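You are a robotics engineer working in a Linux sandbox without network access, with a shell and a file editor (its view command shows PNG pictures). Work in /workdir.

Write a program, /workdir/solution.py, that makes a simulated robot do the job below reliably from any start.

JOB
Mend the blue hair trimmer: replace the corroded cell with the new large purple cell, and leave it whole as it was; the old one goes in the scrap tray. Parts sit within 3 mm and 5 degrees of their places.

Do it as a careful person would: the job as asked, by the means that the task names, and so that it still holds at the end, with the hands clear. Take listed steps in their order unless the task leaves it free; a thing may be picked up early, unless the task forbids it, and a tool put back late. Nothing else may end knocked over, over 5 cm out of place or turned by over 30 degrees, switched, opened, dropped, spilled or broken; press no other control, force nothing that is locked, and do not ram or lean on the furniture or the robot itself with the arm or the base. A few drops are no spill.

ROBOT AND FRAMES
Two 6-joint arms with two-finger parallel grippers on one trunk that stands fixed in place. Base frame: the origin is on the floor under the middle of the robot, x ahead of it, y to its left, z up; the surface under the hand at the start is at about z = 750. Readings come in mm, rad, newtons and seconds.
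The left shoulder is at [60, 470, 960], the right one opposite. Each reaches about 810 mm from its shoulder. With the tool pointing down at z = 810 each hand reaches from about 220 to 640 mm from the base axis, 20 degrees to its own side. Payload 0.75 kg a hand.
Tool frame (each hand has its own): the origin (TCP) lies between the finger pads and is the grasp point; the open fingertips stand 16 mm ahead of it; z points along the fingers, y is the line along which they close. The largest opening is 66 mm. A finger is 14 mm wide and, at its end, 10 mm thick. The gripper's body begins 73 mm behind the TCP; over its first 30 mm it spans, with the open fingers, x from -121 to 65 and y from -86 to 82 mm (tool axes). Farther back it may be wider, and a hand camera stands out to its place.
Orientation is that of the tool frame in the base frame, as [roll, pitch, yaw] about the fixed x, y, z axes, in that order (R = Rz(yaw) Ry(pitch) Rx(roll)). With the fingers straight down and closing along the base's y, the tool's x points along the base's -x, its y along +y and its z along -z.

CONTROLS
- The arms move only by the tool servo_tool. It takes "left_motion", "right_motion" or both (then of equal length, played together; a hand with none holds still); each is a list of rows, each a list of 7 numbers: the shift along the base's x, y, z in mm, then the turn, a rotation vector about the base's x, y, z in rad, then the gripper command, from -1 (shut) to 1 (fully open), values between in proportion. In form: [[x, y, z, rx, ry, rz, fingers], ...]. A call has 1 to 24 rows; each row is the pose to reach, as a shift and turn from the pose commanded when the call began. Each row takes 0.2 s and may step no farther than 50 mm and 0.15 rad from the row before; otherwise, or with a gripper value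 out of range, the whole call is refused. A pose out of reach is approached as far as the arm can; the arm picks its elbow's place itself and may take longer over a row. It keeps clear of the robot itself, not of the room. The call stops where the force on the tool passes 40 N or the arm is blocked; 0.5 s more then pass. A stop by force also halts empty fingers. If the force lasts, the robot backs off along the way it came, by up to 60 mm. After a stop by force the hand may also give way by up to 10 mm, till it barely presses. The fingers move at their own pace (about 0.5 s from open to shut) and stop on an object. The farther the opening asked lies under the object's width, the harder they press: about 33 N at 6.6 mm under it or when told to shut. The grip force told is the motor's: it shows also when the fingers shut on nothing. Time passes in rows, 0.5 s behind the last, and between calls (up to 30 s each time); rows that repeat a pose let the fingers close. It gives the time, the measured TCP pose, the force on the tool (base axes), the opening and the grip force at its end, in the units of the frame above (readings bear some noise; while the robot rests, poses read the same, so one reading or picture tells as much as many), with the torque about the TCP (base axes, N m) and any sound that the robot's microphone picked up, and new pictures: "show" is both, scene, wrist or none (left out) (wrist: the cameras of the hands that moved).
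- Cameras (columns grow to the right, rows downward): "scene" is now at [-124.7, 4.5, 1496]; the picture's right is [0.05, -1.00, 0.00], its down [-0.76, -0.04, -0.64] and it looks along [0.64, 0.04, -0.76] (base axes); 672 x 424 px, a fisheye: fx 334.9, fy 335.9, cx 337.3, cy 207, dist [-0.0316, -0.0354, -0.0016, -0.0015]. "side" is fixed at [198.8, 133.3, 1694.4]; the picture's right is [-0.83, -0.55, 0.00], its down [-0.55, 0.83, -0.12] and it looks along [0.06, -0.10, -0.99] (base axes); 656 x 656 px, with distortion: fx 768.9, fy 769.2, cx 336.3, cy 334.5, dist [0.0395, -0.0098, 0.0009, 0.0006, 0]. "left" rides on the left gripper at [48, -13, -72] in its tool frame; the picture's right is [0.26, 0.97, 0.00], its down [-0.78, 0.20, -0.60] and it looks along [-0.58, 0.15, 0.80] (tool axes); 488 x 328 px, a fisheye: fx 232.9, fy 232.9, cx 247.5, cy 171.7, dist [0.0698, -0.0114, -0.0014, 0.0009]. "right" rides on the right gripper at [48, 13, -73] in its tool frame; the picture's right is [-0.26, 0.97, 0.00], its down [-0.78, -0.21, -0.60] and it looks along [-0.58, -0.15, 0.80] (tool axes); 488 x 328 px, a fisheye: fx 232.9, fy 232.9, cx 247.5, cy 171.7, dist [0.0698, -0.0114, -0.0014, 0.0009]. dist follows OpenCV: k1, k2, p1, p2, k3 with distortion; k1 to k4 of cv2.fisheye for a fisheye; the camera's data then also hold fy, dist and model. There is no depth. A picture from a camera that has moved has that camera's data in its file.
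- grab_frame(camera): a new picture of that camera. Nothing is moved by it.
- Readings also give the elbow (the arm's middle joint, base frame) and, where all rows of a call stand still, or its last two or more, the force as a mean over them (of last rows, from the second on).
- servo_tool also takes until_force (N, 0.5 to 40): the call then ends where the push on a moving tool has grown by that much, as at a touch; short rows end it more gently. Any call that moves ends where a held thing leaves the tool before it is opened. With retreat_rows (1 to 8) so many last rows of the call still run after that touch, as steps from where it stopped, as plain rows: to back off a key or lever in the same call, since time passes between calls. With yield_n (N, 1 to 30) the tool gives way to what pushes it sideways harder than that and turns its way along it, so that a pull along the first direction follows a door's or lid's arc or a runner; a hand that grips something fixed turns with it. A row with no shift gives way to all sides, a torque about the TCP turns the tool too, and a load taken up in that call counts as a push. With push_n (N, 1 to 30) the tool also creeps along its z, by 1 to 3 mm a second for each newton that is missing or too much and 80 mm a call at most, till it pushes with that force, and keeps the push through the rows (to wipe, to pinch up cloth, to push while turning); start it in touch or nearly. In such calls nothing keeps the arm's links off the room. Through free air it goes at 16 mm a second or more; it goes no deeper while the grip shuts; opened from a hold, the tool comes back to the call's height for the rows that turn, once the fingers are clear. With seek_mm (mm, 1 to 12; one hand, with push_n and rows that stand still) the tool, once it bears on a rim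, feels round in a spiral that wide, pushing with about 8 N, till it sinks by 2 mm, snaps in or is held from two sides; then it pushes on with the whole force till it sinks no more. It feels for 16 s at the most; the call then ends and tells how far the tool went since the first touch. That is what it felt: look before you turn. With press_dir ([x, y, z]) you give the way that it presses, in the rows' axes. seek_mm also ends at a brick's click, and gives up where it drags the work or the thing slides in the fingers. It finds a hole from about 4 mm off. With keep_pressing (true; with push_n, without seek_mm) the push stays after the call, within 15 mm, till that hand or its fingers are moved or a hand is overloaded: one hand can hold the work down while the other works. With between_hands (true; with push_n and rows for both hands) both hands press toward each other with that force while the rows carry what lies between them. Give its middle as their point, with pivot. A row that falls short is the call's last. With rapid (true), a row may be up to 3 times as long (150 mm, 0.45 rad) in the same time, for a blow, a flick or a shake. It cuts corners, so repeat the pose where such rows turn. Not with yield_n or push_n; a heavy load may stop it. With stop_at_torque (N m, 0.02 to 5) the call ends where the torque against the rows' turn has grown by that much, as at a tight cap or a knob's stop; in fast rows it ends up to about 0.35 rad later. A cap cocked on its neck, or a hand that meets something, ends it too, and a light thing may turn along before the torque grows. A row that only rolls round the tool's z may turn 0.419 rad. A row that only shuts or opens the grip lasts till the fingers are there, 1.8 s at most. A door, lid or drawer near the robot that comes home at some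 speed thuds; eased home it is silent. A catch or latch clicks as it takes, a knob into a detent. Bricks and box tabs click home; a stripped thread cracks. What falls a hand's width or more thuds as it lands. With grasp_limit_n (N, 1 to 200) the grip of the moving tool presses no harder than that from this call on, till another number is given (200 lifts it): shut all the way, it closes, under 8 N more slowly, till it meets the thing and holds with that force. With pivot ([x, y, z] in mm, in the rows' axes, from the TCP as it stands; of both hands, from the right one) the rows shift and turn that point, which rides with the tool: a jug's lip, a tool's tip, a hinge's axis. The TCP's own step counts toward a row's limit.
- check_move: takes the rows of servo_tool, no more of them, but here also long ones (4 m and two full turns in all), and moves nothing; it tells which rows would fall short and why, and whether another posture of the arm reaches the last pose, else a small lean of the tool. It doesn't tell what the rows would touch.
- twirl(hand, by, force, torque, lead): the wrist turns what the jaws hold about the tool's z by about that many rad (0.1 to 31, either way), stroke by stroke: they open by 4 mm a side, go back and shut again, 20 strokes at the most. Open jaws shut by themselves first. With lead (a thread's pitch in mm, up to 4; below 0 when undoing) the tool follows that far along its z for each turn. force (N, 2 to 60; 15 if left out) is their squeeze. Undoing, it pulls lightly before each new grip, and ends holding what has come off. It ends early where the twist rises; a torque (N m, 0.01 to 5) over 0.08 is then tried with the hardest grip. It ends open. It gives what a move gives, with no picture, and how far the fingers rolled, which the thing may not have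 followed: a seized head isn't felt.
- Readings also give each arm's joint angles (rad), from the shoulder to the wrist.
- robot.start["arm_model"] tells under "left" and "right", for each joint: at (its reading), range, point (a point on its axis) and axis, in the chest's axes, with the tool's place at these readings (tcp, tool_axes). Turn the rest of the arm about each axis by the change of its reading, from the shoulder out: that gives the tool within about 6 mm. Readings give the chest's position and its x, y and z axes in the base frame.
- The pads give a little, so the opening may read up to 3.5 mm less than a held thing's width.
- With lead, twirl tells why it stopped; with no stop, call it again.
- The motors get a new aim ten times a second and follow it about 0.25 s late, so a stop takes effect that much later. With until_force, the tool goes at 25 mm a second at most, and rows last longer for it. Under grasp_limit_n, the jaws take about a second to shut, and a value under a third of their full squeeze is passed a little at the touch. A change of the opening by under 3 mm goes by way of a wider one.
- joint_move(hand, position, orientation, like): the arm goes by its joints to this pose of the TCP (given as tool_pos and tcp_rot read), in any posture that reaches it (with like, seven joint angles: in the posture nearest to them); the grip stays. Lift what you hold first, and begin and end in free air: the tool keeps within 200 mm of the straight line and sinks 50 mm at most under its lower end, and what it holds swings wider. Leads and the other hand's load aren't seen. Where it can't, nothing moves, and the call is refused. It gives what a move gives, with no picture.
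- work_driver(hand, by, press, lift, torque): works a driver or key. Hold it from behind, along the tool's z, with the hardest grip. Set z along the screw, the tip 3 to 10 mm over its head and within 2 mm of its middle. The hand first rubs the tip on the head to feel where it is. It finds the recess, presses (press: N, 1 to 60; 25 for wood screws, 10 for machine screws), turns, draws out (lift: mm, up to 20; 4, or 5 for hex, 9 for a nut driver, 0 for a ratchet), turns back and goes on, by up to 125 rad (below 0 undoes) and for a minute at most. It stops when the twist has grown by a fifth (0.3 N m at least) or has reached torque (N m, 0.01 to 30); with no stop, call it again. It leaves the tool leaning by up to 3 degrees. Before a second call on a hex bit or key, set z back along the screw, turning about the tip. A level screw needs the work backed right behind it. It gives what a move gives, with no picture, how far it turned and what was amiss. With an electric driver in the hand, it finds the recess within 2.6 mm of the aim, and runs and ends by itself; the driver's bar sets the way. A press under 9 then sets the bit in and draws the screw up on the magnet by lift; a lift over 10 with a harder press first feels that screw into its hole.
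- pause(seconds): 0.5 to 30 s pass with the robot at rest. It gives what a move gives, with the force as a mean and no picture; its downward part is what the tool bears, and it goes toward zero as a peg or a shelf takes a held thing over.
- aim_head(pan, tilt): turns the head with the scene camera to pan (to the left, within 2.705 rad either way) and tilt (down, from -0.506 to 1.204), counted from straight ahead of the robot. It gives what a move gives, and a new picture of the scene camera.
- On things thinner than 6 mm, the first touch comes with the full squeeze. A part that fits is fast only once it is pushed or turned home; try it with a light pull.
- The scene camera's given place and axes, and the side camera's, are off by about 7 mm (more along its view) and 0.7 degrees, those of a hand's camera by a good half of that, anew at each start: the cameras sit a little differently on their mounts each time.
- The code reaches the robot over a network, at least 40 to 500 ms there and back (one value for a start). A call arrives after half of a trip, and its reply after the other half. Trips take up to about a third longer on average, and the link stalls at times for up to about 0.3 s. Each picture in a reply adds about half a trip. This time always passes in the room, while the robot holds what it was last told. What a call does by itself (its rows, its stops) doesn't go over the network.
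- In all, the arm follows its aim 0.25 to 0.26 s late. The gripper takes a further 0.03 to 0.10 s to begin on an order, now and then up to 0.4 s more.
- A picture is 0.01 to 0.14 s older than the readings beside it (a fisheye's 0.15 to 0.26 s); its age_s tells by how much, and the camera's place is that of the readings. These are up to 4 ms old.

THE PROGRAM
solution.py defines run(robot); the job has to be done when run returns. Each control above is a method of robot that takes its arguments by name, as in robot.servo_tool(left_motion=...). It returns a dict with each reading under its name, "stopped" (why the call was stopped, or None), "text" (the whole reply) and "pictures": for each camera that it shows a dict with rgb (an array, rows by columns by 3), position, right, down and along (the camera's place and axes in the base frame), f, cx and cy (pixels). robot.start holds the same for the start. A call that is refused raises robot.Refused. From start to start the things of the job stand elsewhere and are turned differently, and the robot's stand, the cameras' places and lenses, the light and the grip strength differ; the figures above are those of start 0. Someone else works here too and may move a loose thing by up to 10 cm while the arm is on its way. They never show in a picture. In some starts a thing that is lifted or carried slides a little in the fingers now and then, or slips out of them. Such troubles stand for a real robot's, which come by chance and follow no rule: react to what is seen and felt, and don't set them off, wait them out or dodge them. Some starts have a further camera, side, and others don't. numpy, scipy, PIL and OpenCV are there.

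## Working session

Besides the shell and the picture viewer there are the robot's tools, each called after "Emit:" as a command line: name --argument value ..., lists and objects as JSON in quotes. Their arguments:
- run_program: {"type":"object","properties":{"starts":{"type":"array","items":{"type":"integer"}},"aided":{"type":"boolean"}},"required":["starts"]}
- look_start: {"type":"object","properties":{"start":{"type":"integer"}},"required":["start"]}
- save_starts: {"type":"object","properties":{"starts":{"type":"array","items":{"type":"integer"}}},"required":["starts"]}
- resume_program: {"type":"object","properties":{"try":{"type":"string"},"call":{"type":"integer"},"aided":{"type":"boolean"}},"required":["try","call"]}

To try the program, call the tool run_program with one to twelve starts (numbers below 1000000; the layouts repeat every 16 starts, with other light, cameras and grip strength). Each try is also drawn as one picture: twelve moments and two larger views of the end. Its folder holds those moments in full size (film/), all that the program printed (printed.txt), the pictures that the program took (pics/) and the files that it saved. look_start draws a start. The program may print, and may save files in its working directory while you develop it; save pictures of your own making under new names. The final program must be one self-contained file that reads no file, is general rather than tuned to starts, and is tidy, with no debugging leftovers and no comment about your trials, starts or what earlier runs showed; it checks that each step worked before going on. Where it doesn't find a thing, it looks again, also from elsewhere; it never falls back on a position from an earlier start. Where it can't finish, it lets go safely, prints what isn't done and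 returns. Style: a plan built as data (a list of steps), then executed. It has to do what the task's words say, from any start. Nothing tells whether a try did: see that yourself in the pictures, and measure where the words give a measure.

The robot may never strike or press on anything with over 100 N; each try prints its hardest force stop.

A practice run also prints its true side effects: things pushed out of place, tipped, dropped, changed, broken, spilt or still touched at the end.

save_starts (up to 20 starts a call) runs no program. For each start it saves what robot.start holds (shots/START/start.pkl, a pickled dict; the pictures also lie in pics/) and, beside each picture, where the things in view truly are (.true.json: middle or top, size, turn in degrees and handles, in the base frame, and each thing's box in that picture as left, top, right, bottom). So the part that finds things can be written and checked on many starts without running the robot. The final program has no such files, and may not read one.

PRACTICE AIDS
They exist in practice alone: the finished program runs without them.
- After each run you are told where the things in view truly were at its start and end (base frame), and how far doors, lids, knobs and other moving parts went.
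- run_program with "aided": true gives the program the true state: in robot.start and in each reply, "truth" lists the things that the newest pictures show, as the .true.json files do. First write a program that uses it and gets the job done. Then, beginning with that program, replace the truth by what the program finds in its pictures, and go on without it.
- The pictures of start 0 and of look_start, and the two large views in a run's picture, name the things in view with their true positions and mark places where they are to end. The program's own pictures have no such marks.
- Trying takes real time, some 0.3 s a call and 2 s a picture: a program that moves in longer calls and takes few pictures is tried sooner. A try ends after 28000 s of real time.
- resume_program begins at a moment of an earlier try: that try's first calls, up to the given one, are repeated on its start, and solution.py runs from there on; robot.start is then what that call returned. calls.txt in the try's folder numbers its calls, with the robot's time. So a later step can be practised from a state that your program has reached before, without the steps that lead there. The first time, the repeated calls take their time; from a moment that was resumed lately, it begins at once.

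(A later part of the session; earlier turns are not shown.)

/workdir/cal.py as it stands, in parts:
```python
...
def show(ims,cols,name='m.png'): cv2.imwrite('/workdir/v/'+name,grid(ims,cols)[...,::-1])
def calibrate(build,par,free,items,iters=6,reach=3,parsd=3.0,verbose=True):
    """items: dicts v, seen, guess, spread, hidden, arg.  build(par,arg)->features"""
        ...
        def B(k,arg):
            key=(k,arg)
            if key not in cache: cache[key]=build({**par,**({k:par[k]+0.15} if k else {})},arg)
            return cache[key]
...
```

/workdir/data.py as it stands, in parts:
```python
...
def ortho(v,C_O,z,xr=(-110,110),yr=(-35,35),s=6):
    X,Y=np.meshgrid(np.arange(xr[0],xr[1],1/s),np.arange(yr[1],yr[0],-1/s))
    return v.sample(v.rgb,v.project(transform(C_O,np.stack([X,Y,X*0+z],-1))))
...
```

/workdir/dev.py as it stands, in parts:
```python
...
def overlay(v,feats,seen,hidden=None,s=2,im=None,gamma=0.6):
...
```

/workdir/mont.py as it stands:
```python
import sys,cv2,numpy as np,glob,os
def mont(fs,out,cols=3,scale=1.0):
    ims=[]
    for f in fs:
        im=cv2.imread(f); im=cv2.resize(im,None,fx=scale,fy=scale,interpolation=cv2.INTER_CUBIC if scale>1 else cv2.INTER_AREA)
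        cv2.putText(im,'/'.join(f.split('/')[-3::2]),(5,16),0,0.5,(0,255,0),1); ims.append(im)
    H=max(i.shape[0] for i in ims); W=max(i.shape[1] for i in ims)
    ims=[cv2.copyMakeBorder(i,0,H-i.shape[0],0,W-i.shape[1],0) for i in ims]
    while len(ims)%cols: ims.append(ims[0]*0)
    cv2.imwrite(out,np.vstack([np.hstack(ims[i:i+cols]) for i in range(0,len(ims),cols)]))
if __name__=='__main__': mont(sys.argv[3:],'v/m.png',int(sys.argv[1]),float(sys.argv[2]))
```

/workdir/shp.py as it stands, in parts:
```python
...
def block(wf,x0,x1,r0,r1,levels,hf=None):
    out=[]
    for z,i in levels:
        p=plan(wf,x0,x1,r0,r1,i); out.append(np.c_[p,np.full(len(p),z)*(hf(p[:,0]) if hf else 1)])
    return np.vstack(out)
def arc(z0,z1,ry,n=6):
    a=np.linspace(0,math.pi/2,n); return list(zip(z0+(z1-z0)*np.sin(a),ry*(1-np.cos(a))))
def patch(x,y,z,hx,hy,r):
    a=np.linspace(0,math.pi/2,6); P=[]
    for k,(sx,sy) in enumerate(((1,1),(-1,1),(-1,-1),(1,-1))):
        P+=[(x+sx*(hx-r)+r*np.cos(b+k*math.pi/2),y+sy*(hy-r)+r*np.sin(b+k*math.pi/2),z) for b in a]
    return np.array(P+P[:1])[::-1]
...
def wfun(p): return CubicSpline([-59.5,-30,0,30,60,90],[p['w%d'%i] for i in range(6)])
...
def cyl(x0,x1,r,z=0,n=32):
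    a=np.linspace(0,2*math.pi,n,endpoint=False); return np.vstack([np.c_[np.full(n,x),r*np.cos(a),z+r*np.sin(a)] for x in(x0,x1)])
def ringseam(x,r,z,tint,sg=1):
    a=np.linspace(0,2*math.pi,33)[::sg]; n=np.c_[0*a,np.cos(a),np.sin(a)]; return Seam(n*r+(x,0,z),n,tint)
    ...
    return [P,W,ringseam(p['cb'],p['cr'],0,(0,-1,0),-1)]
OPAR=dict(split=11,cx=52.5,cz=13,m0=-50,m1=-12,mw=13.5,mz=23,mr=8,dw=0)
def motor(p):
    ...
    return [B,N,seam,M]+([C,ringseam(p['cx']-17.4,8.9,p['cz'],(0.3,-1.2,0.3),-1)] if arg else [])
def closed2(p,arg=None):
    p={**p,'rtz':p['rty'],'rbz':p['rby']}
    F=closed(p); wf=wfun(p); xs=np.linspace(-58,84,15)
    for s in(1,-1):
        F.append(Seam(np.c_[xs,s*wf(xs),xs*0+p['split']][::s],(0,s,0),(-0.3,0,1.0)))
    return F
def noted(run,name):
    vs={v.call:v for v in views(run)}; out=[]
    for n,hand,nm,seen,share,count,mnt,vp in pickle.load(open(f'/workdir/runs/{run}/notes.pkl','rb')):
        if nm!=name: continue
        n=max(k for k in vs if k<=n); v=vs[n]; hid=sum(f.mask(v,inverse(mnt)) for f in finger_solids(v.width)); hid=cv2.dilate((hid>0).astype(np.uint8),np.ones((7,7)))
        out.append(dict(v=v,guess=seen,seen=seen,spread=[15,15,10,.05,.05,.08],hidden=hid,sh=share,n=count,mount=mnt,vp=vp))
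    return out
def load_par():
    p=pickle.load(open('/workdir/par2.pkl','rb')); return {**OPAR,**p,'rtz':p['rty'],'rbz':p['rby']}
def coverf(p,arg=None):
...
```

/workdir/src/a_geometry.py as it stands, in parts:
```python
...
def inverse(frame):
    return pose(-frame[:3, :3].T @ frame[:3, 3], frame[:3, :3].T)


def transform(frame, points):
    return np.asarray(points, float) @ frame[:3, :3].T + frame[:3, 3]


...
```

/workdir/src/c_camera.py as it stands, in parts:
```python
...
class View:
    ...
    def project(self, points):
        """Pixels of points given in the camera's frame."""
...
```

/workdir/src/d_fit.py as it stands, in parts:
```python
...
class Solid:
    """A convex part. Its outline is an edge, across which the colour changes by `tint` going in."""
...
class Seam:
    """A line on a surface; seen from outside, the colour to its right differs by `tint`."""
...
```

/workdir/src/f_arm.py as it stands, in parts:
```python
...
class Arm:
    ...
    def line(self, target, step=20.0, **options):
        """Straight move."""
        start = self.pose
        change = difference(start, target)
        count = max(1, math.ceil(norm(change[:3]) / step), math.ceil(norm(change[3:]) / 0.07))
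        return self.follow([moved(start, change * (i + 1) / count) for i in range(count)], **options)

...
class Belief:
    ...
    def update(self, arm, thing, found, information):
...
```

```bash
cd /workdir && cat runs/015_start13/out.txt; python mont.py 4 0.45 $(ls runs/015_start13/ov/* | tail -n +7 | head -20)
```

```text
[4] see l trimmer 0.88/104 at [392.3 -23.1 752.8] -84.5 d=[ 4.3 -1.1  2.8] [-2.7 -0.4 -0.5] err=[0. 0. 0.] [0. 0. 0.]
[6] see l trimmer 0.83/110 at [390.8 -19.8 750. ] -83.8 d=[2.1 1.6 0. ] [ 0.5 -0.3  0.3] err=[-3.2 -2.7  0.6] [2.2 0.5 0.4]
[8] see l trimmer 0.80/111 at [388.1 -21.3 749.8] -83.6 d=[-1.  -0.  -0.2] [0.4 0.4 0.4] err=[-5.2 -3.9  0.4] [ 2.3 -0.7  0.3]
[12] settled l t=20.7 p=[381.3  56.  772.9] e=[ 0.5 -0.2  0.9] [-0.2  0.   0.1] F=[-2.9  2.1  1.3] T=0.09 w=65.8
[13] grip l t=22.4 p=[381.4  56.  772.7] e=[ 0.6 -0.2  0.7] [-0.1  0.1 -0.2] F=[-2.1  2.   1.6] T=0.17 w=41.6
[15] see r trimmer 0.95/160 at [383.5 -23.4 752.7] -86.7 d=[-5.5 -2.1  2.7] [-0.4  3.5 -2.7] err=[0. 0. 0.] [0. 0. 0.]
[17] see r trimmer 0.95/203 at [389.4 -21.5 750.9] -84.5 d=[ 0.5 -0.1  0.9] [ 1.3  0.3 -0.4] err=[ 0.5  1.7 -2.4] [ 0.3 -2.9  2.6]
[18] down r t=32.4 p=[384.9   3.2 776.6] e=[-1.8  2.7 -3.9] [-0.1 -0.2 -0.1] F=[0.  0.8 1.8] T=0.13 w=66.0
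[19] see r trimmer 0.93/213 at [389.  -21.3 750.2] -84.2 d=[0.1 0.2 0.2] [ 0.2  0.5 -0.1] err=[-0.3  2.7 -3.7] [-0.6 -3.2  2.9]
[23] settled r t=38.2 p=[386.7   0.1 780.9] e=[ 0.  -0.4  0.4] [-0.2 -0.3 -0.3] F=[ 2.8  2.1 -2.4] T=0.16 w=66.0
[24] grip r t=40.3 p=[386.7  -0.3 781.1] e=[ 0.  -0.8  0.6] [-0.2 -0.3 -0.3] F=[ 3.2  3.1 -0.4] T=0.27 w=45.1
[25] press l t=42.1 p=[381.7  55.5 772.2] e=[ 0.8 -0.6  0.2] [ 0.9 -0.9 -1.5] F=[-0.4 -2.3 15.7] T=0.41 w=41.4 heard: pop
[26] pull r t=43.9 p=[387.8   0.8 785.2] e=[1.1 0.3 4.7] [ 0.8  0.7 -1.1] F=[ 1.7 -0.2 -3.9] T=0.14 w=45.1
[27] pull r t=45.7 p=[389.7   1.  788. ] e=[3.  0.5 7.5] [ 1.2  0.8 -1.3] F=[ 1.6 -1.2 -4.6] T=0.2 w=45.1
[28] pull r t=47.6 p=[388.9  11.  801. ] e=[ 2.2 10.5 20.5] [ 3.4  1.1 -2.2] F=[ 2.1  2.3 -2.8] T=0.15 w=45.1
[29] pull r t=49.5 p=[389.2  13.5 804. ] e=[ 2.5 13.  23.5] [ 4.   1.4 -2.4] F=[ 1.2  1.2 -2.9] T=0.11 w=45.1
[30] pull r t=51.3 p=[390.2  17.  811.5] e=[ 3.5 16.5 31. ] [ 5.1  1.4 -3. ] F=[ 2.6  1.9 -2.7] T=0.11 w=45.1
[31] pull r t=53.1 p=[391.1  19.4 814.9] e=[ 4.4 18.9 34.4] [ 6.   1.9 -3.7] F=[ 0.1 -0.4 -2.8] T=0.08 w=45.1
[32] pull r t=54.9 p=[391.7  22.3 821.5] e=[ 5.  21.8 41. ] [ 7.1  2.2 -4.2] F=[ 1.8  1.5 -3.8] T=0.2 w=45.1
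[33] pull r t=56.8 p=[391.5  22.6 821.9] e=[ 4.8 22.1 41.4] [ 7.6  2.9 -4.8] F=[ 2.4  0.3 -7.6] T=0.4 w=45.1
[34] pull r t=58.6 p=[391.7  22.9 823. ] e=[ 5.  22.4 42.5] [ 8.   3.5 -5.6] F=[-1.2 -3.8 -8.7] T=0.28 w=45.1
[35] pull r t=60.4 p=[392.   23.6 824.2] e=[ 5.3 23.1 43.7] [ 8.2  4.  -6.1] F=[ 1.  -2.2 -9.8] T=0.41 w=45.1
[38] see r cover 0.96/157 at [389.7 -33.5 792.6] -83.9 d=[0. 0. 0.] [0. 0. 0.] err=[-0.6  2.6 -3.9] [-0.7 -3.5  3. ]
[-0.9 -0.1 -2.6  0.  -0.1  0. ]
[40] see r cover 0.79/130 at [ 272.7 -328.2  794. ] -70.2 d=[0. 0. 0.] [0. 0. 0.] err=[-0.6  2.6 -3.9] [-0.7 -3.5  3. ]
[-0.2  0.  -2.5  0.  -0.1  0. ]
[42] lower 5 r t=72.3 p=[ 265.4 -311.1  775.4] e=[ 2.6 -0.6  4.8] [-0.  -0.3 -0.2] F=[0.6 0.  1.2] T=0.15 w=45.1
[43] lower 2 r t=73.5 p=[ 264.5 -311.2  773.9] e=[ 1.7 -0.7  3.3] [-0.  -0.3 -0.2] F=[ 0.  -0.7  2.1] T=0.18 w=45.1
[44] lower -1 r t=74.8 p=[ 264.2 -311.1  770.6] e=[ 1.4 -0.6 -0. ] [ 0.1 -0.3 -0.2] F=[ 0.7 -0.5  0.8] T=0.14 w=45.1
[45] lower -4 r t=76.0 p=[ 264.5 -310.7  770. ] e=[ 1.7 -0.2 -0.6] [ 0.5 -0.7  0.2] F=[-1.8 -3.9 16.5] T=0.28 w=45.1
[48] see r cover 0.10/16 at [ 262.7 -332.3  739.6] -77.2 d=[-7.3 -2.3 -0.7] [ 0.  -0.1 -7.2] err=[-0.6  2.6 -3.9] [-0.7 -3.5  3. ]
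[50] see r cover 0.18/25 at [ 252.  -340.4  742.1] -81.3 d=[-18.  -10.4   1.8] [ -0.1  -0.2 -11.3] err=[-0.6  2.6 -3.9] [-0.7 -3.5  3. ]
[52] see r cover 0.15/25 at [ 245.5 -321.7  739.4] -80.3 d=[-24.5   8.3  -0.9] [ -0.3  -0.  -10.3] err=[-0.6  2.6 -3.9] [-0.7 -3.5  3. ]
[54] see r cover 0.13/17 at [ 249.4 -318.2  740.7] -80.3 d=[-20.6  11.8   0.4] [ -0.1   0.1 -10.3] err=[-0.6  2.6 -3.9] [-0.7 -3.5  3. ]
[58] see l open 0.70/173 at [391.4 -25.1 751.8] -84.3 d=[ 2.5 -3.7  1.8] [ 0.4 -0.2 -0.2] err=[-4.3 -3.8  0.2] [2.1 0.  0.1]
[60] see l open 0.80/193 at [383.5 -21.3 746.1] -85.4 d=[-6.3  1.7 -3.9] [ 1.1  3.5 -1.2] err=[-5.7 -1.5 -1.5] [2.  0.1 0.2]
[62] see l open 0.71/132 at [389.8 -20.2 749. ] -84.1 d=[-0.3  2.8 -1. ] [ 1.2 -0.1  0. ] err=[-3.4 -2.1  1.8] [ 0.9 -3.1  1.5]
[64] see l open 0.71/185 at [391.3 -27.5 754.9] -83.4 d=[ 1.2 -4.4  4.9] [-0.9  0.4  0.9] err=[-3.1 -3.6  3.3] [-0.1 -3.2  1.4]
[69] see r open 0.75/184 at [394.6 -24.4 751.8] -82.9 d=[ 4.5 -1.4  1.8] [ 3.8 -3.   1.4] err=[-0.6  2.6 -3.9] [-0.7 -3.5  3. ]
[72] see r open 0.88/207 at [391.4 -23.9 749.2] -85.3 d=[ 1.3 -0.6 -0.8] [-5.   0.9 -1. ] err=[-1.   9.9 -4.3] [-4.3 -0.7  1.7]
[75] see r open 0.88/162 at [388.4 -23.  743.4] -83.7 d=[-1.8  0.2 -6.6] [-1.9  2.4  0.5] err=[-2.9  3.7 -5.2] [ 0.5 -1.5  2.6]
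[77] see r open 0.83/211 at [391.5 -23.5 755.2] -84.6 d=[ 1.3 -0.3  5.2] [ 2.8 -1.1 -0.3] err=[-3.8  1.1  0.2] [ 2.  -2.9  2.1]
[79] see r open 0.80/195 at [391.5 -22.8 748.9] -85.1 d=[ 1.4  0.5 -1.1] [-0.4 -0.3 -0.8] err=[-3.7  5.2 -4. ] [-0.6 -2.   2.4]
[81] see r open 0.72/157 at [394.4 -22.9 751.1] -84.3 d=[4.2 0.3 1.1] [ 1.6 -1.2  0. ] err=[-4.5  4.2 -2.9] [-0.4 -1.8  3.1]
[84] see r open 0.56/138 at [386.2 -26.9 749.5] -83.7 d=[-3.9 -3.7 -0.5] [ 2.8 -0.3  0.5] err=[-7.3  4.8 -2.9] [-1.4 -1.1  3.4]
[87] see r open 0.77/175 at [386.7 -23.2 749.4] -84.3 d=[-3.4  0.1 -0.6] [-1.9 -0.7 -0.1] err=[-7.3  4.8 -2.9] [-1.4 -1.1  3.4]
[89] see r open 0.81/181 at [387.3 -24.4 750.6] -83.7 d=[-2.8 -1.1  0.6] [0.1 2.  0.5] err=[-3.1  2.3 -2.2] [ 0.4 -0.6  3.5]
```

View /workdir/v/m.png

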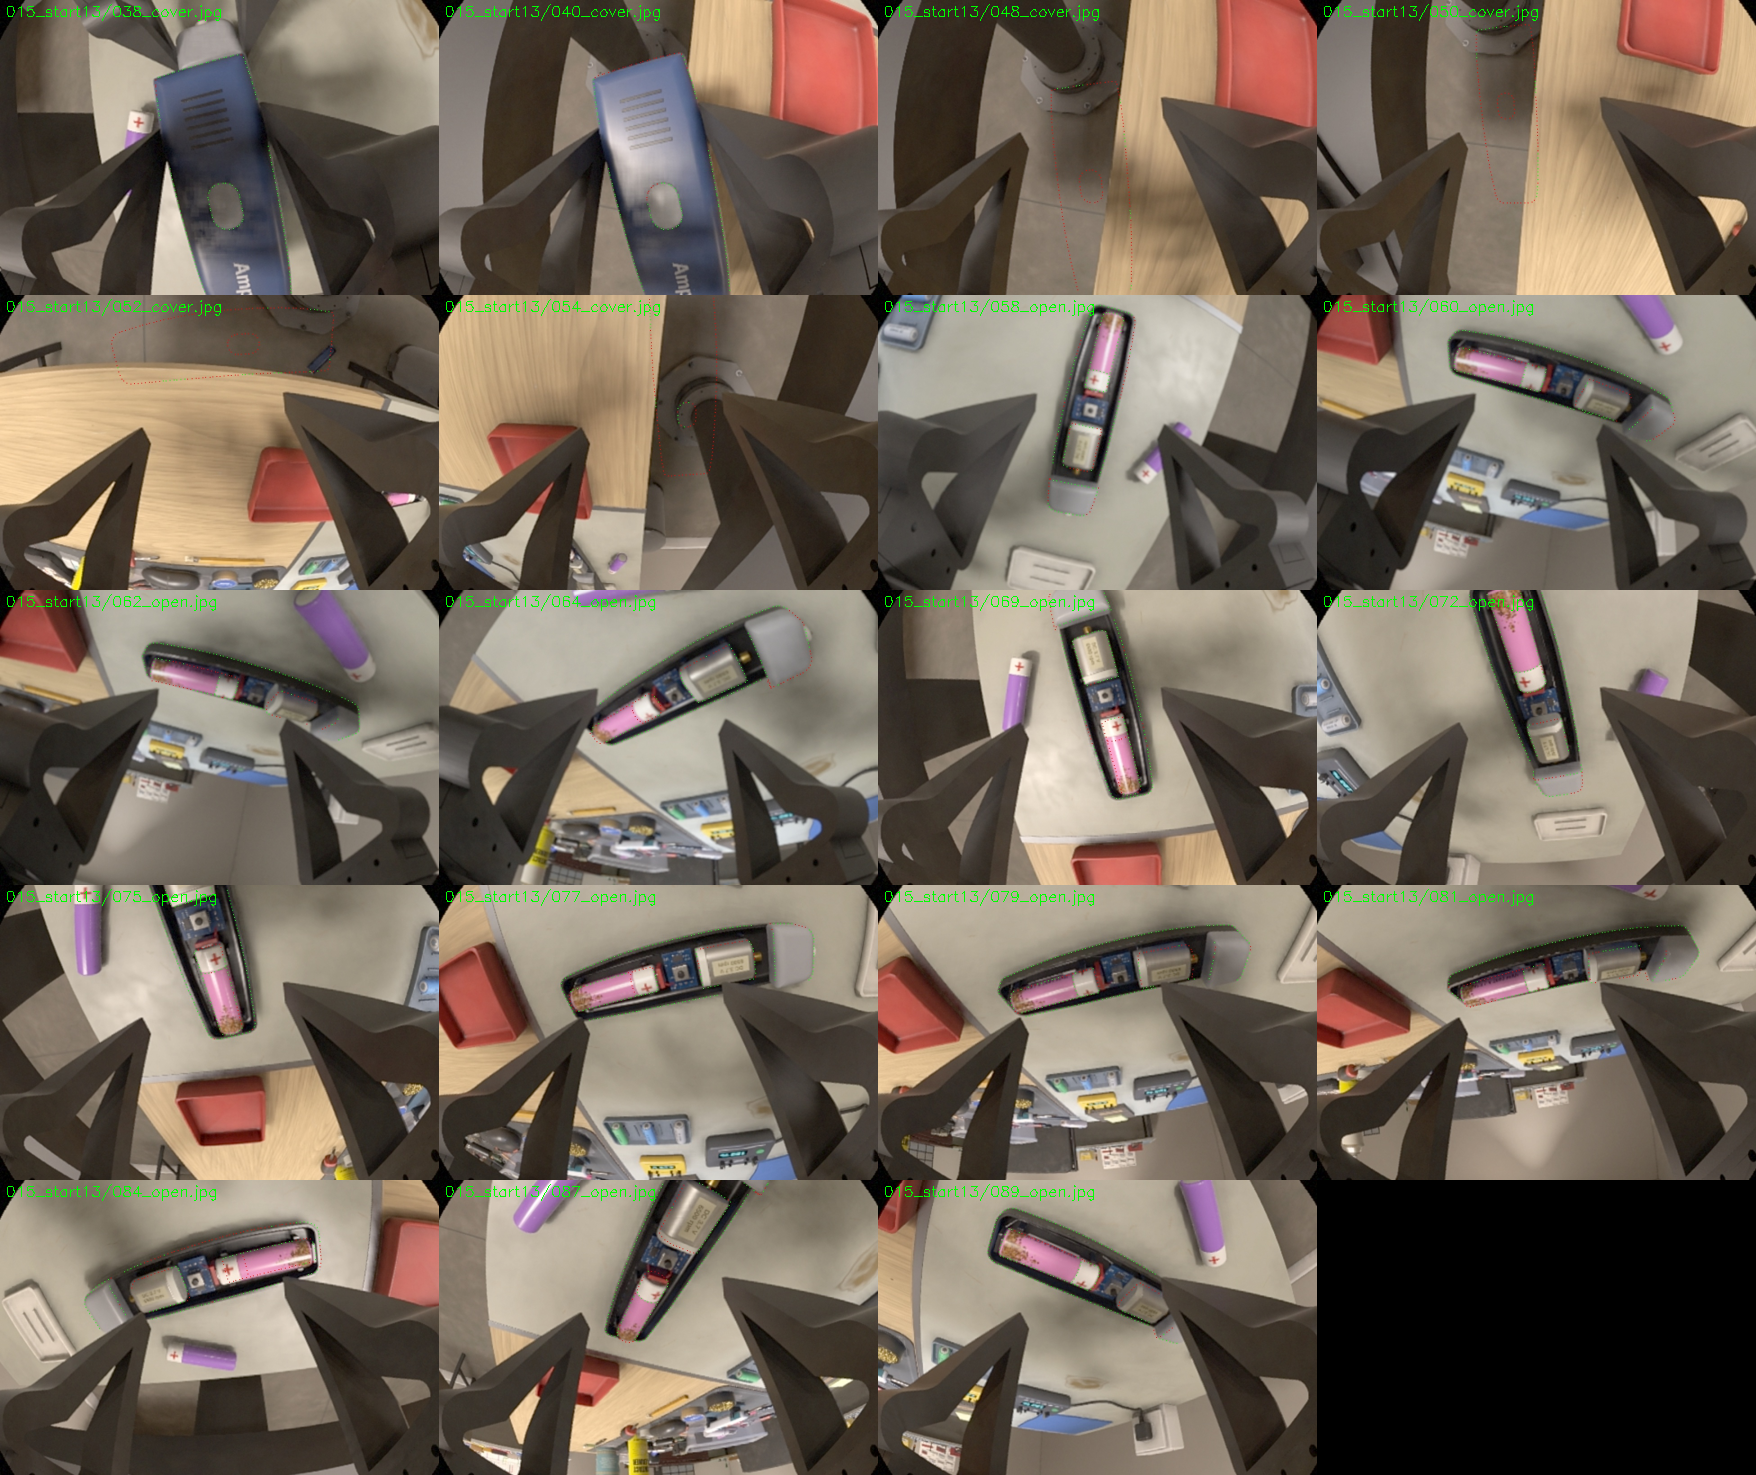

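```bash
cd /workdir && cat > t11.py <<'E'
from shp import *
par=load_par(); par.update(m0=-47,m1=-11.4,mw=13.1,mz=23,cz=13,cx=52.5)
items=[I for I in noted('015_start13','open') if I['sh']>0.65]
for I in items: I['arg']=True
par=calibrate(opened,par,list(OPAR),items,iters=8,reach=4,parsd=2)
ims=[]
for I,z in ((items[4],20),(items[5],20),(items[7],20),(items[9],12)):
    im=ortho(I['v'],I['seen'],z,(-100,100),(-27,27),7); im=(255*(im/255)**0.45).astype(np.uint8)
    for x in range(-100,100,10): cv2.line(im,((x+100)*7,0),((x+100)*7,12),(255,255,0),1); cv2.putText(im,str(x),((x+100)*7+2,24),0,.4,(255,255,0),1)
    ims.append(im); print(inverse(I['seen'])[:3,3])
show(ims,1)
E
python t11.py
```

```text
0 rms 0.415  wsum 0.645 step 1.44
7 rms 0.416  wsum 0.662 step 0.21
split=11.87(0.29) cx=52.20(0.13) cz=13.52(0.16) m0=-46.12(0.14) m1=-10.71(0.14) mw=14.02(0.10) mz=23.47(0.27) mr=10.22(0.59) dw=-0.22(0.06)
[ -4.3  23.1 177.5]
[ 78.9 -17.3 140.7]
[ -3.4 -37.1 155.5]
[   8.  -131.4   96.2]
```

View /workdir/v/m.png

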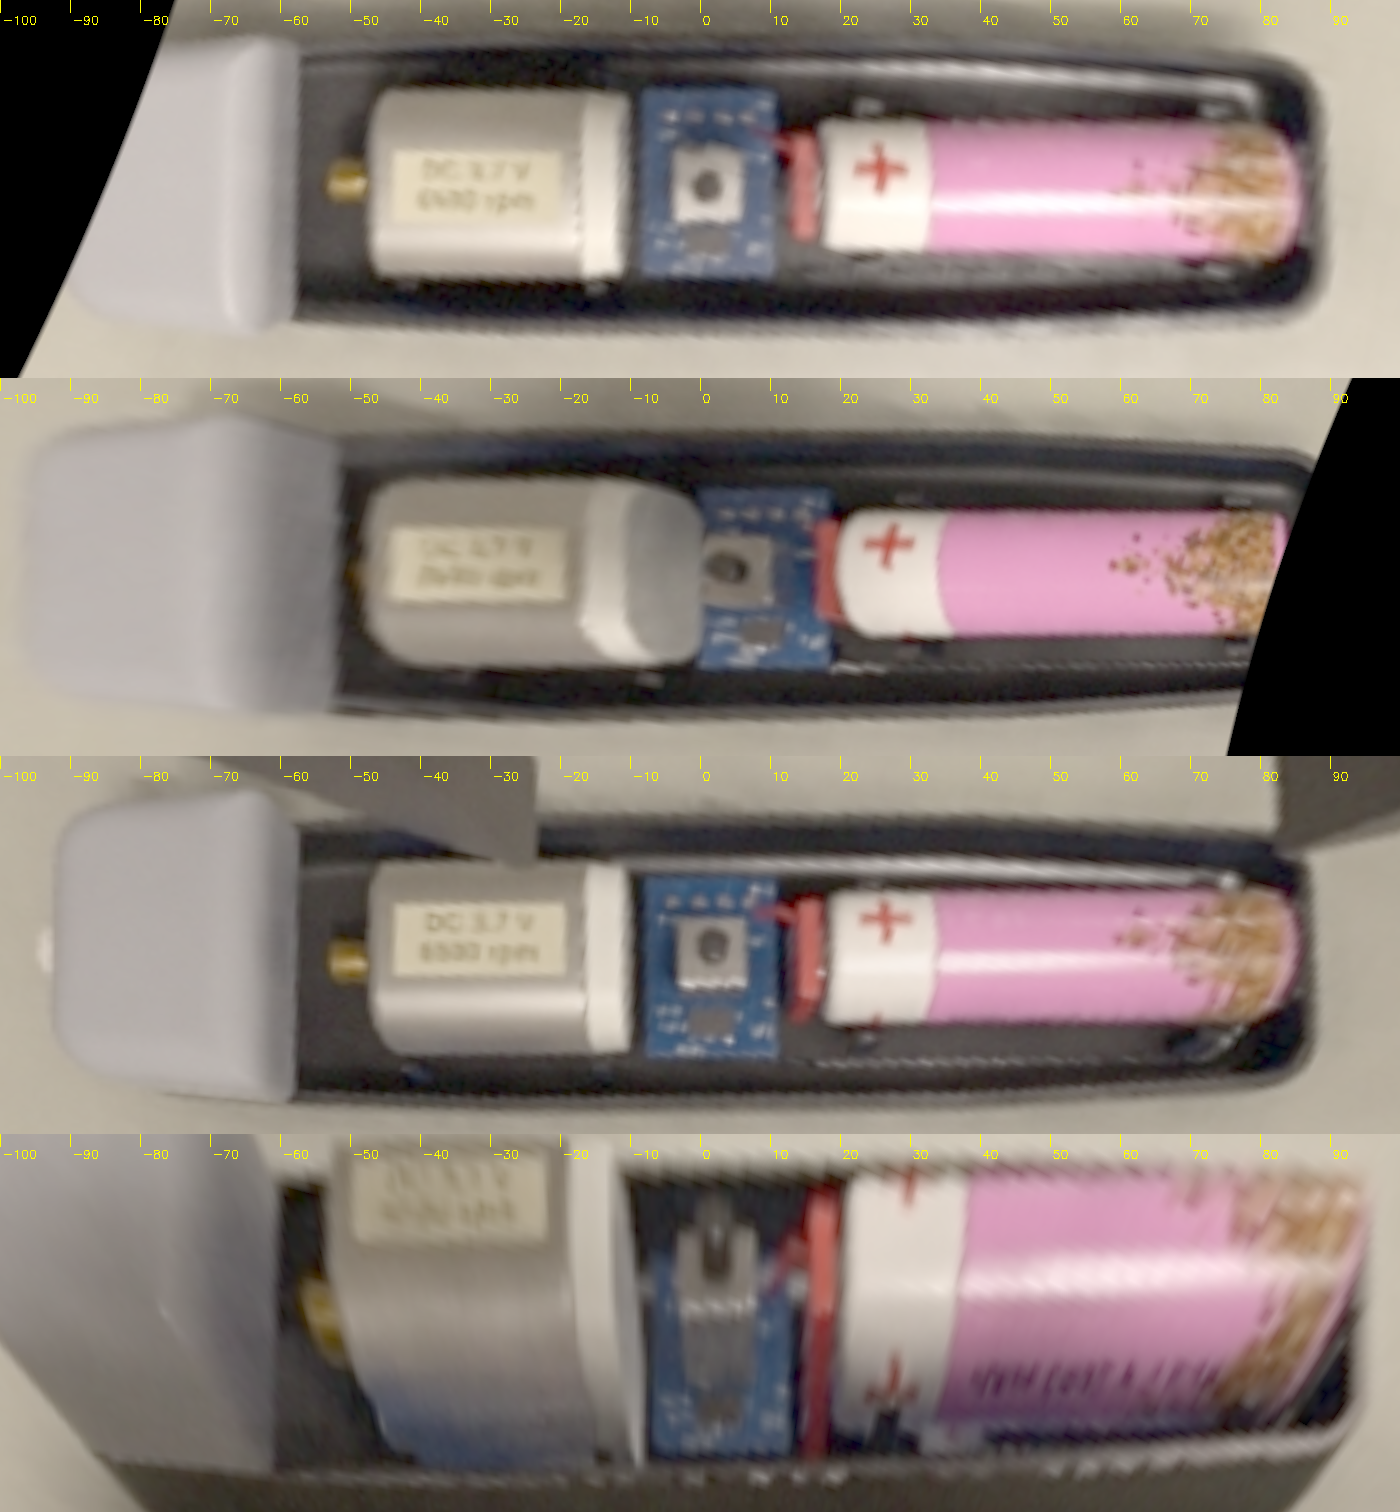

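```bash
cd /workdir && python - <<'E'
s=open('shp.py').read()
i=s.index('OPAR=dict'); j=s.index('def closed2')
s=s[:i]+'''OPAR=dict(rim=12,cx0=20,cx1=84,cxb=34,cz=13,crr=9,m0=-46.5,m1=-10.7,mw=13.8,mz=23.3,mr=9,dw=-0.2,dt=0,p0=-7.5,p1=12.5,pw=14,pz=9,r0=14.5,r1=18,rw=7.5,rz=20,ns=-59.5)
def box(x0,x1,w,z0,z1): return np.array([(x,y,z) for x in(x0,x1) for y in(-w,w) for z in(z0,z1)],float)
def motor(p):
    a=np.linspace(-math.pi/2,math.pi/2,9); yz=np.c_[p['mw']-p['mr']+p['mr']*np.cos(a),p['mz']-p['mr']+p['mr']*np.sin(a)]; yz=np.vstack([yz,yz*(-1,1)])
    return np.vstack([np.c_[np.full(len(yz),x),yz] for x in(p['m0'],p['m1'])])
def opened(p,arg=True):
    wf0=wfun(p); wf=lambda x:wf0(x)+p['dw']; top=arc(26-p['rtz'],26,p['rty']); bot=arc(p['rbz'],0,p['rby'])
    body=block(wf,p['xs'],p['xt']+p['dt'],0,p['rp'],bot+[(p['rim'],0)])
    wn=lambda x:np.interp(x,[-88,-59.5],[p['wn0'],p['wn1']])
    nose=block(wn,p['xn'],p['ns'],p['rn'],0,top+bot)
    M=Solid(motor(p),(1/3,)*3); B=Solid(body,DARKER); N=Solid(nose); C=Solid(cyl(p['cx0'],p['cx1'],p['crr'],p['cz']),(0.6,0,0.3))
    RP=Solid(box(p['r0'],p['r1'],p['rw'],8,p['rz']),(1.0,-0.5,-0.5)); inner=[C] if arg else []
    PB=Seam(patch((p['p0']+p['p1'])/2,0,p['pz'],(p['p1']-p['p0'])/2,p['pw'],0.5),UP,(-0.5,0,1.0),[M,RP]+inner)
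    B.behind=[Solid(nose+(1.5,0,0)),M]+inner; N.behind=[Solid(body+(-1.5,0,0)),M]; M.behind=[N]; RP.behind=[M]+inner
    xs=p['ns']; seam=Solid(nose,(1/3,)*3); seam.behind=[M]; seam.within=Solid(body*(1,0.85,1))
    return [B,N,M,RP,PB]+([C,ringseam(p['cxb'],p['crr'],p['cz'],(0.5,-1.5,0.5),-1)] if arg else [])
'''+s[j:]
s=s.replace("return {**OPAR,**p,'rtz':p['rty'],'rbz':p['rby']}","q=pickle.load(open('/workdir/opar2.pkl','rb')) if os.path.exists('/workdir/opar2.pkl') else {}\n    return {**OPAR,**p,'rtz':p['rty'],'rbz':p['rby'],**{k:q[k] for k in OPAR if k in q}}")
open('shp.py','w').write(s)
E
cat > t11.py <<'E'
from shp import *
par=load_par()
items=[I for I in noted('015_start13','open') if I['sh']>0.65]
for I in items: I['arg']=True
par=calibrate(opened,par,[k for k in OPAR if k!='ns'],items,iters=8,reach=4,parsd=1.5)
pickle.dump(par,open('opar2.pkl','wb'))
F=opened(par); ims=[]
for I in [items[i] for i in(0,3,4,5,6,8)]:
    im=overlay(I['v'],F,I['seen'],I['hidden'],s=2.5,gamma=0.45); c=(I['v'].project(transform(I['seen'],(10,0,10)))*2.5).astype(int)
    ims.append(cv2.getRectSubPix(im,(560,560),(float(c[0]),float(max(c[1],280)))))
show(ims,3)
E
python t11.py
```

```text
0 rms 0.523  wsum 0.557 step 0.6
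7 rms 0.398  wsum 0.704 step 0.22
rim=11.41(0.25) cx0=20.36(0.22) cx1=84.52(0.34) cxb=34.05(0.22) cz=12.38(0.15) crr=9.44(0.04) m0=-46.23(0.17) m1=-10.53(0.17) mw=14.36(0.07) mz=22.41(0.29) mr=10.22(0.28) dw=-0.03(0.07) dt=-0.07(0.39) p0=-7.86(0.17) p1=12.72(0.20) pw=14.49(0.09) pz=8.76(0.16) r0=14.97(0.22) r1=18.10(0.27) rw=7.58(0.17) rz=18.00(0.36)
```

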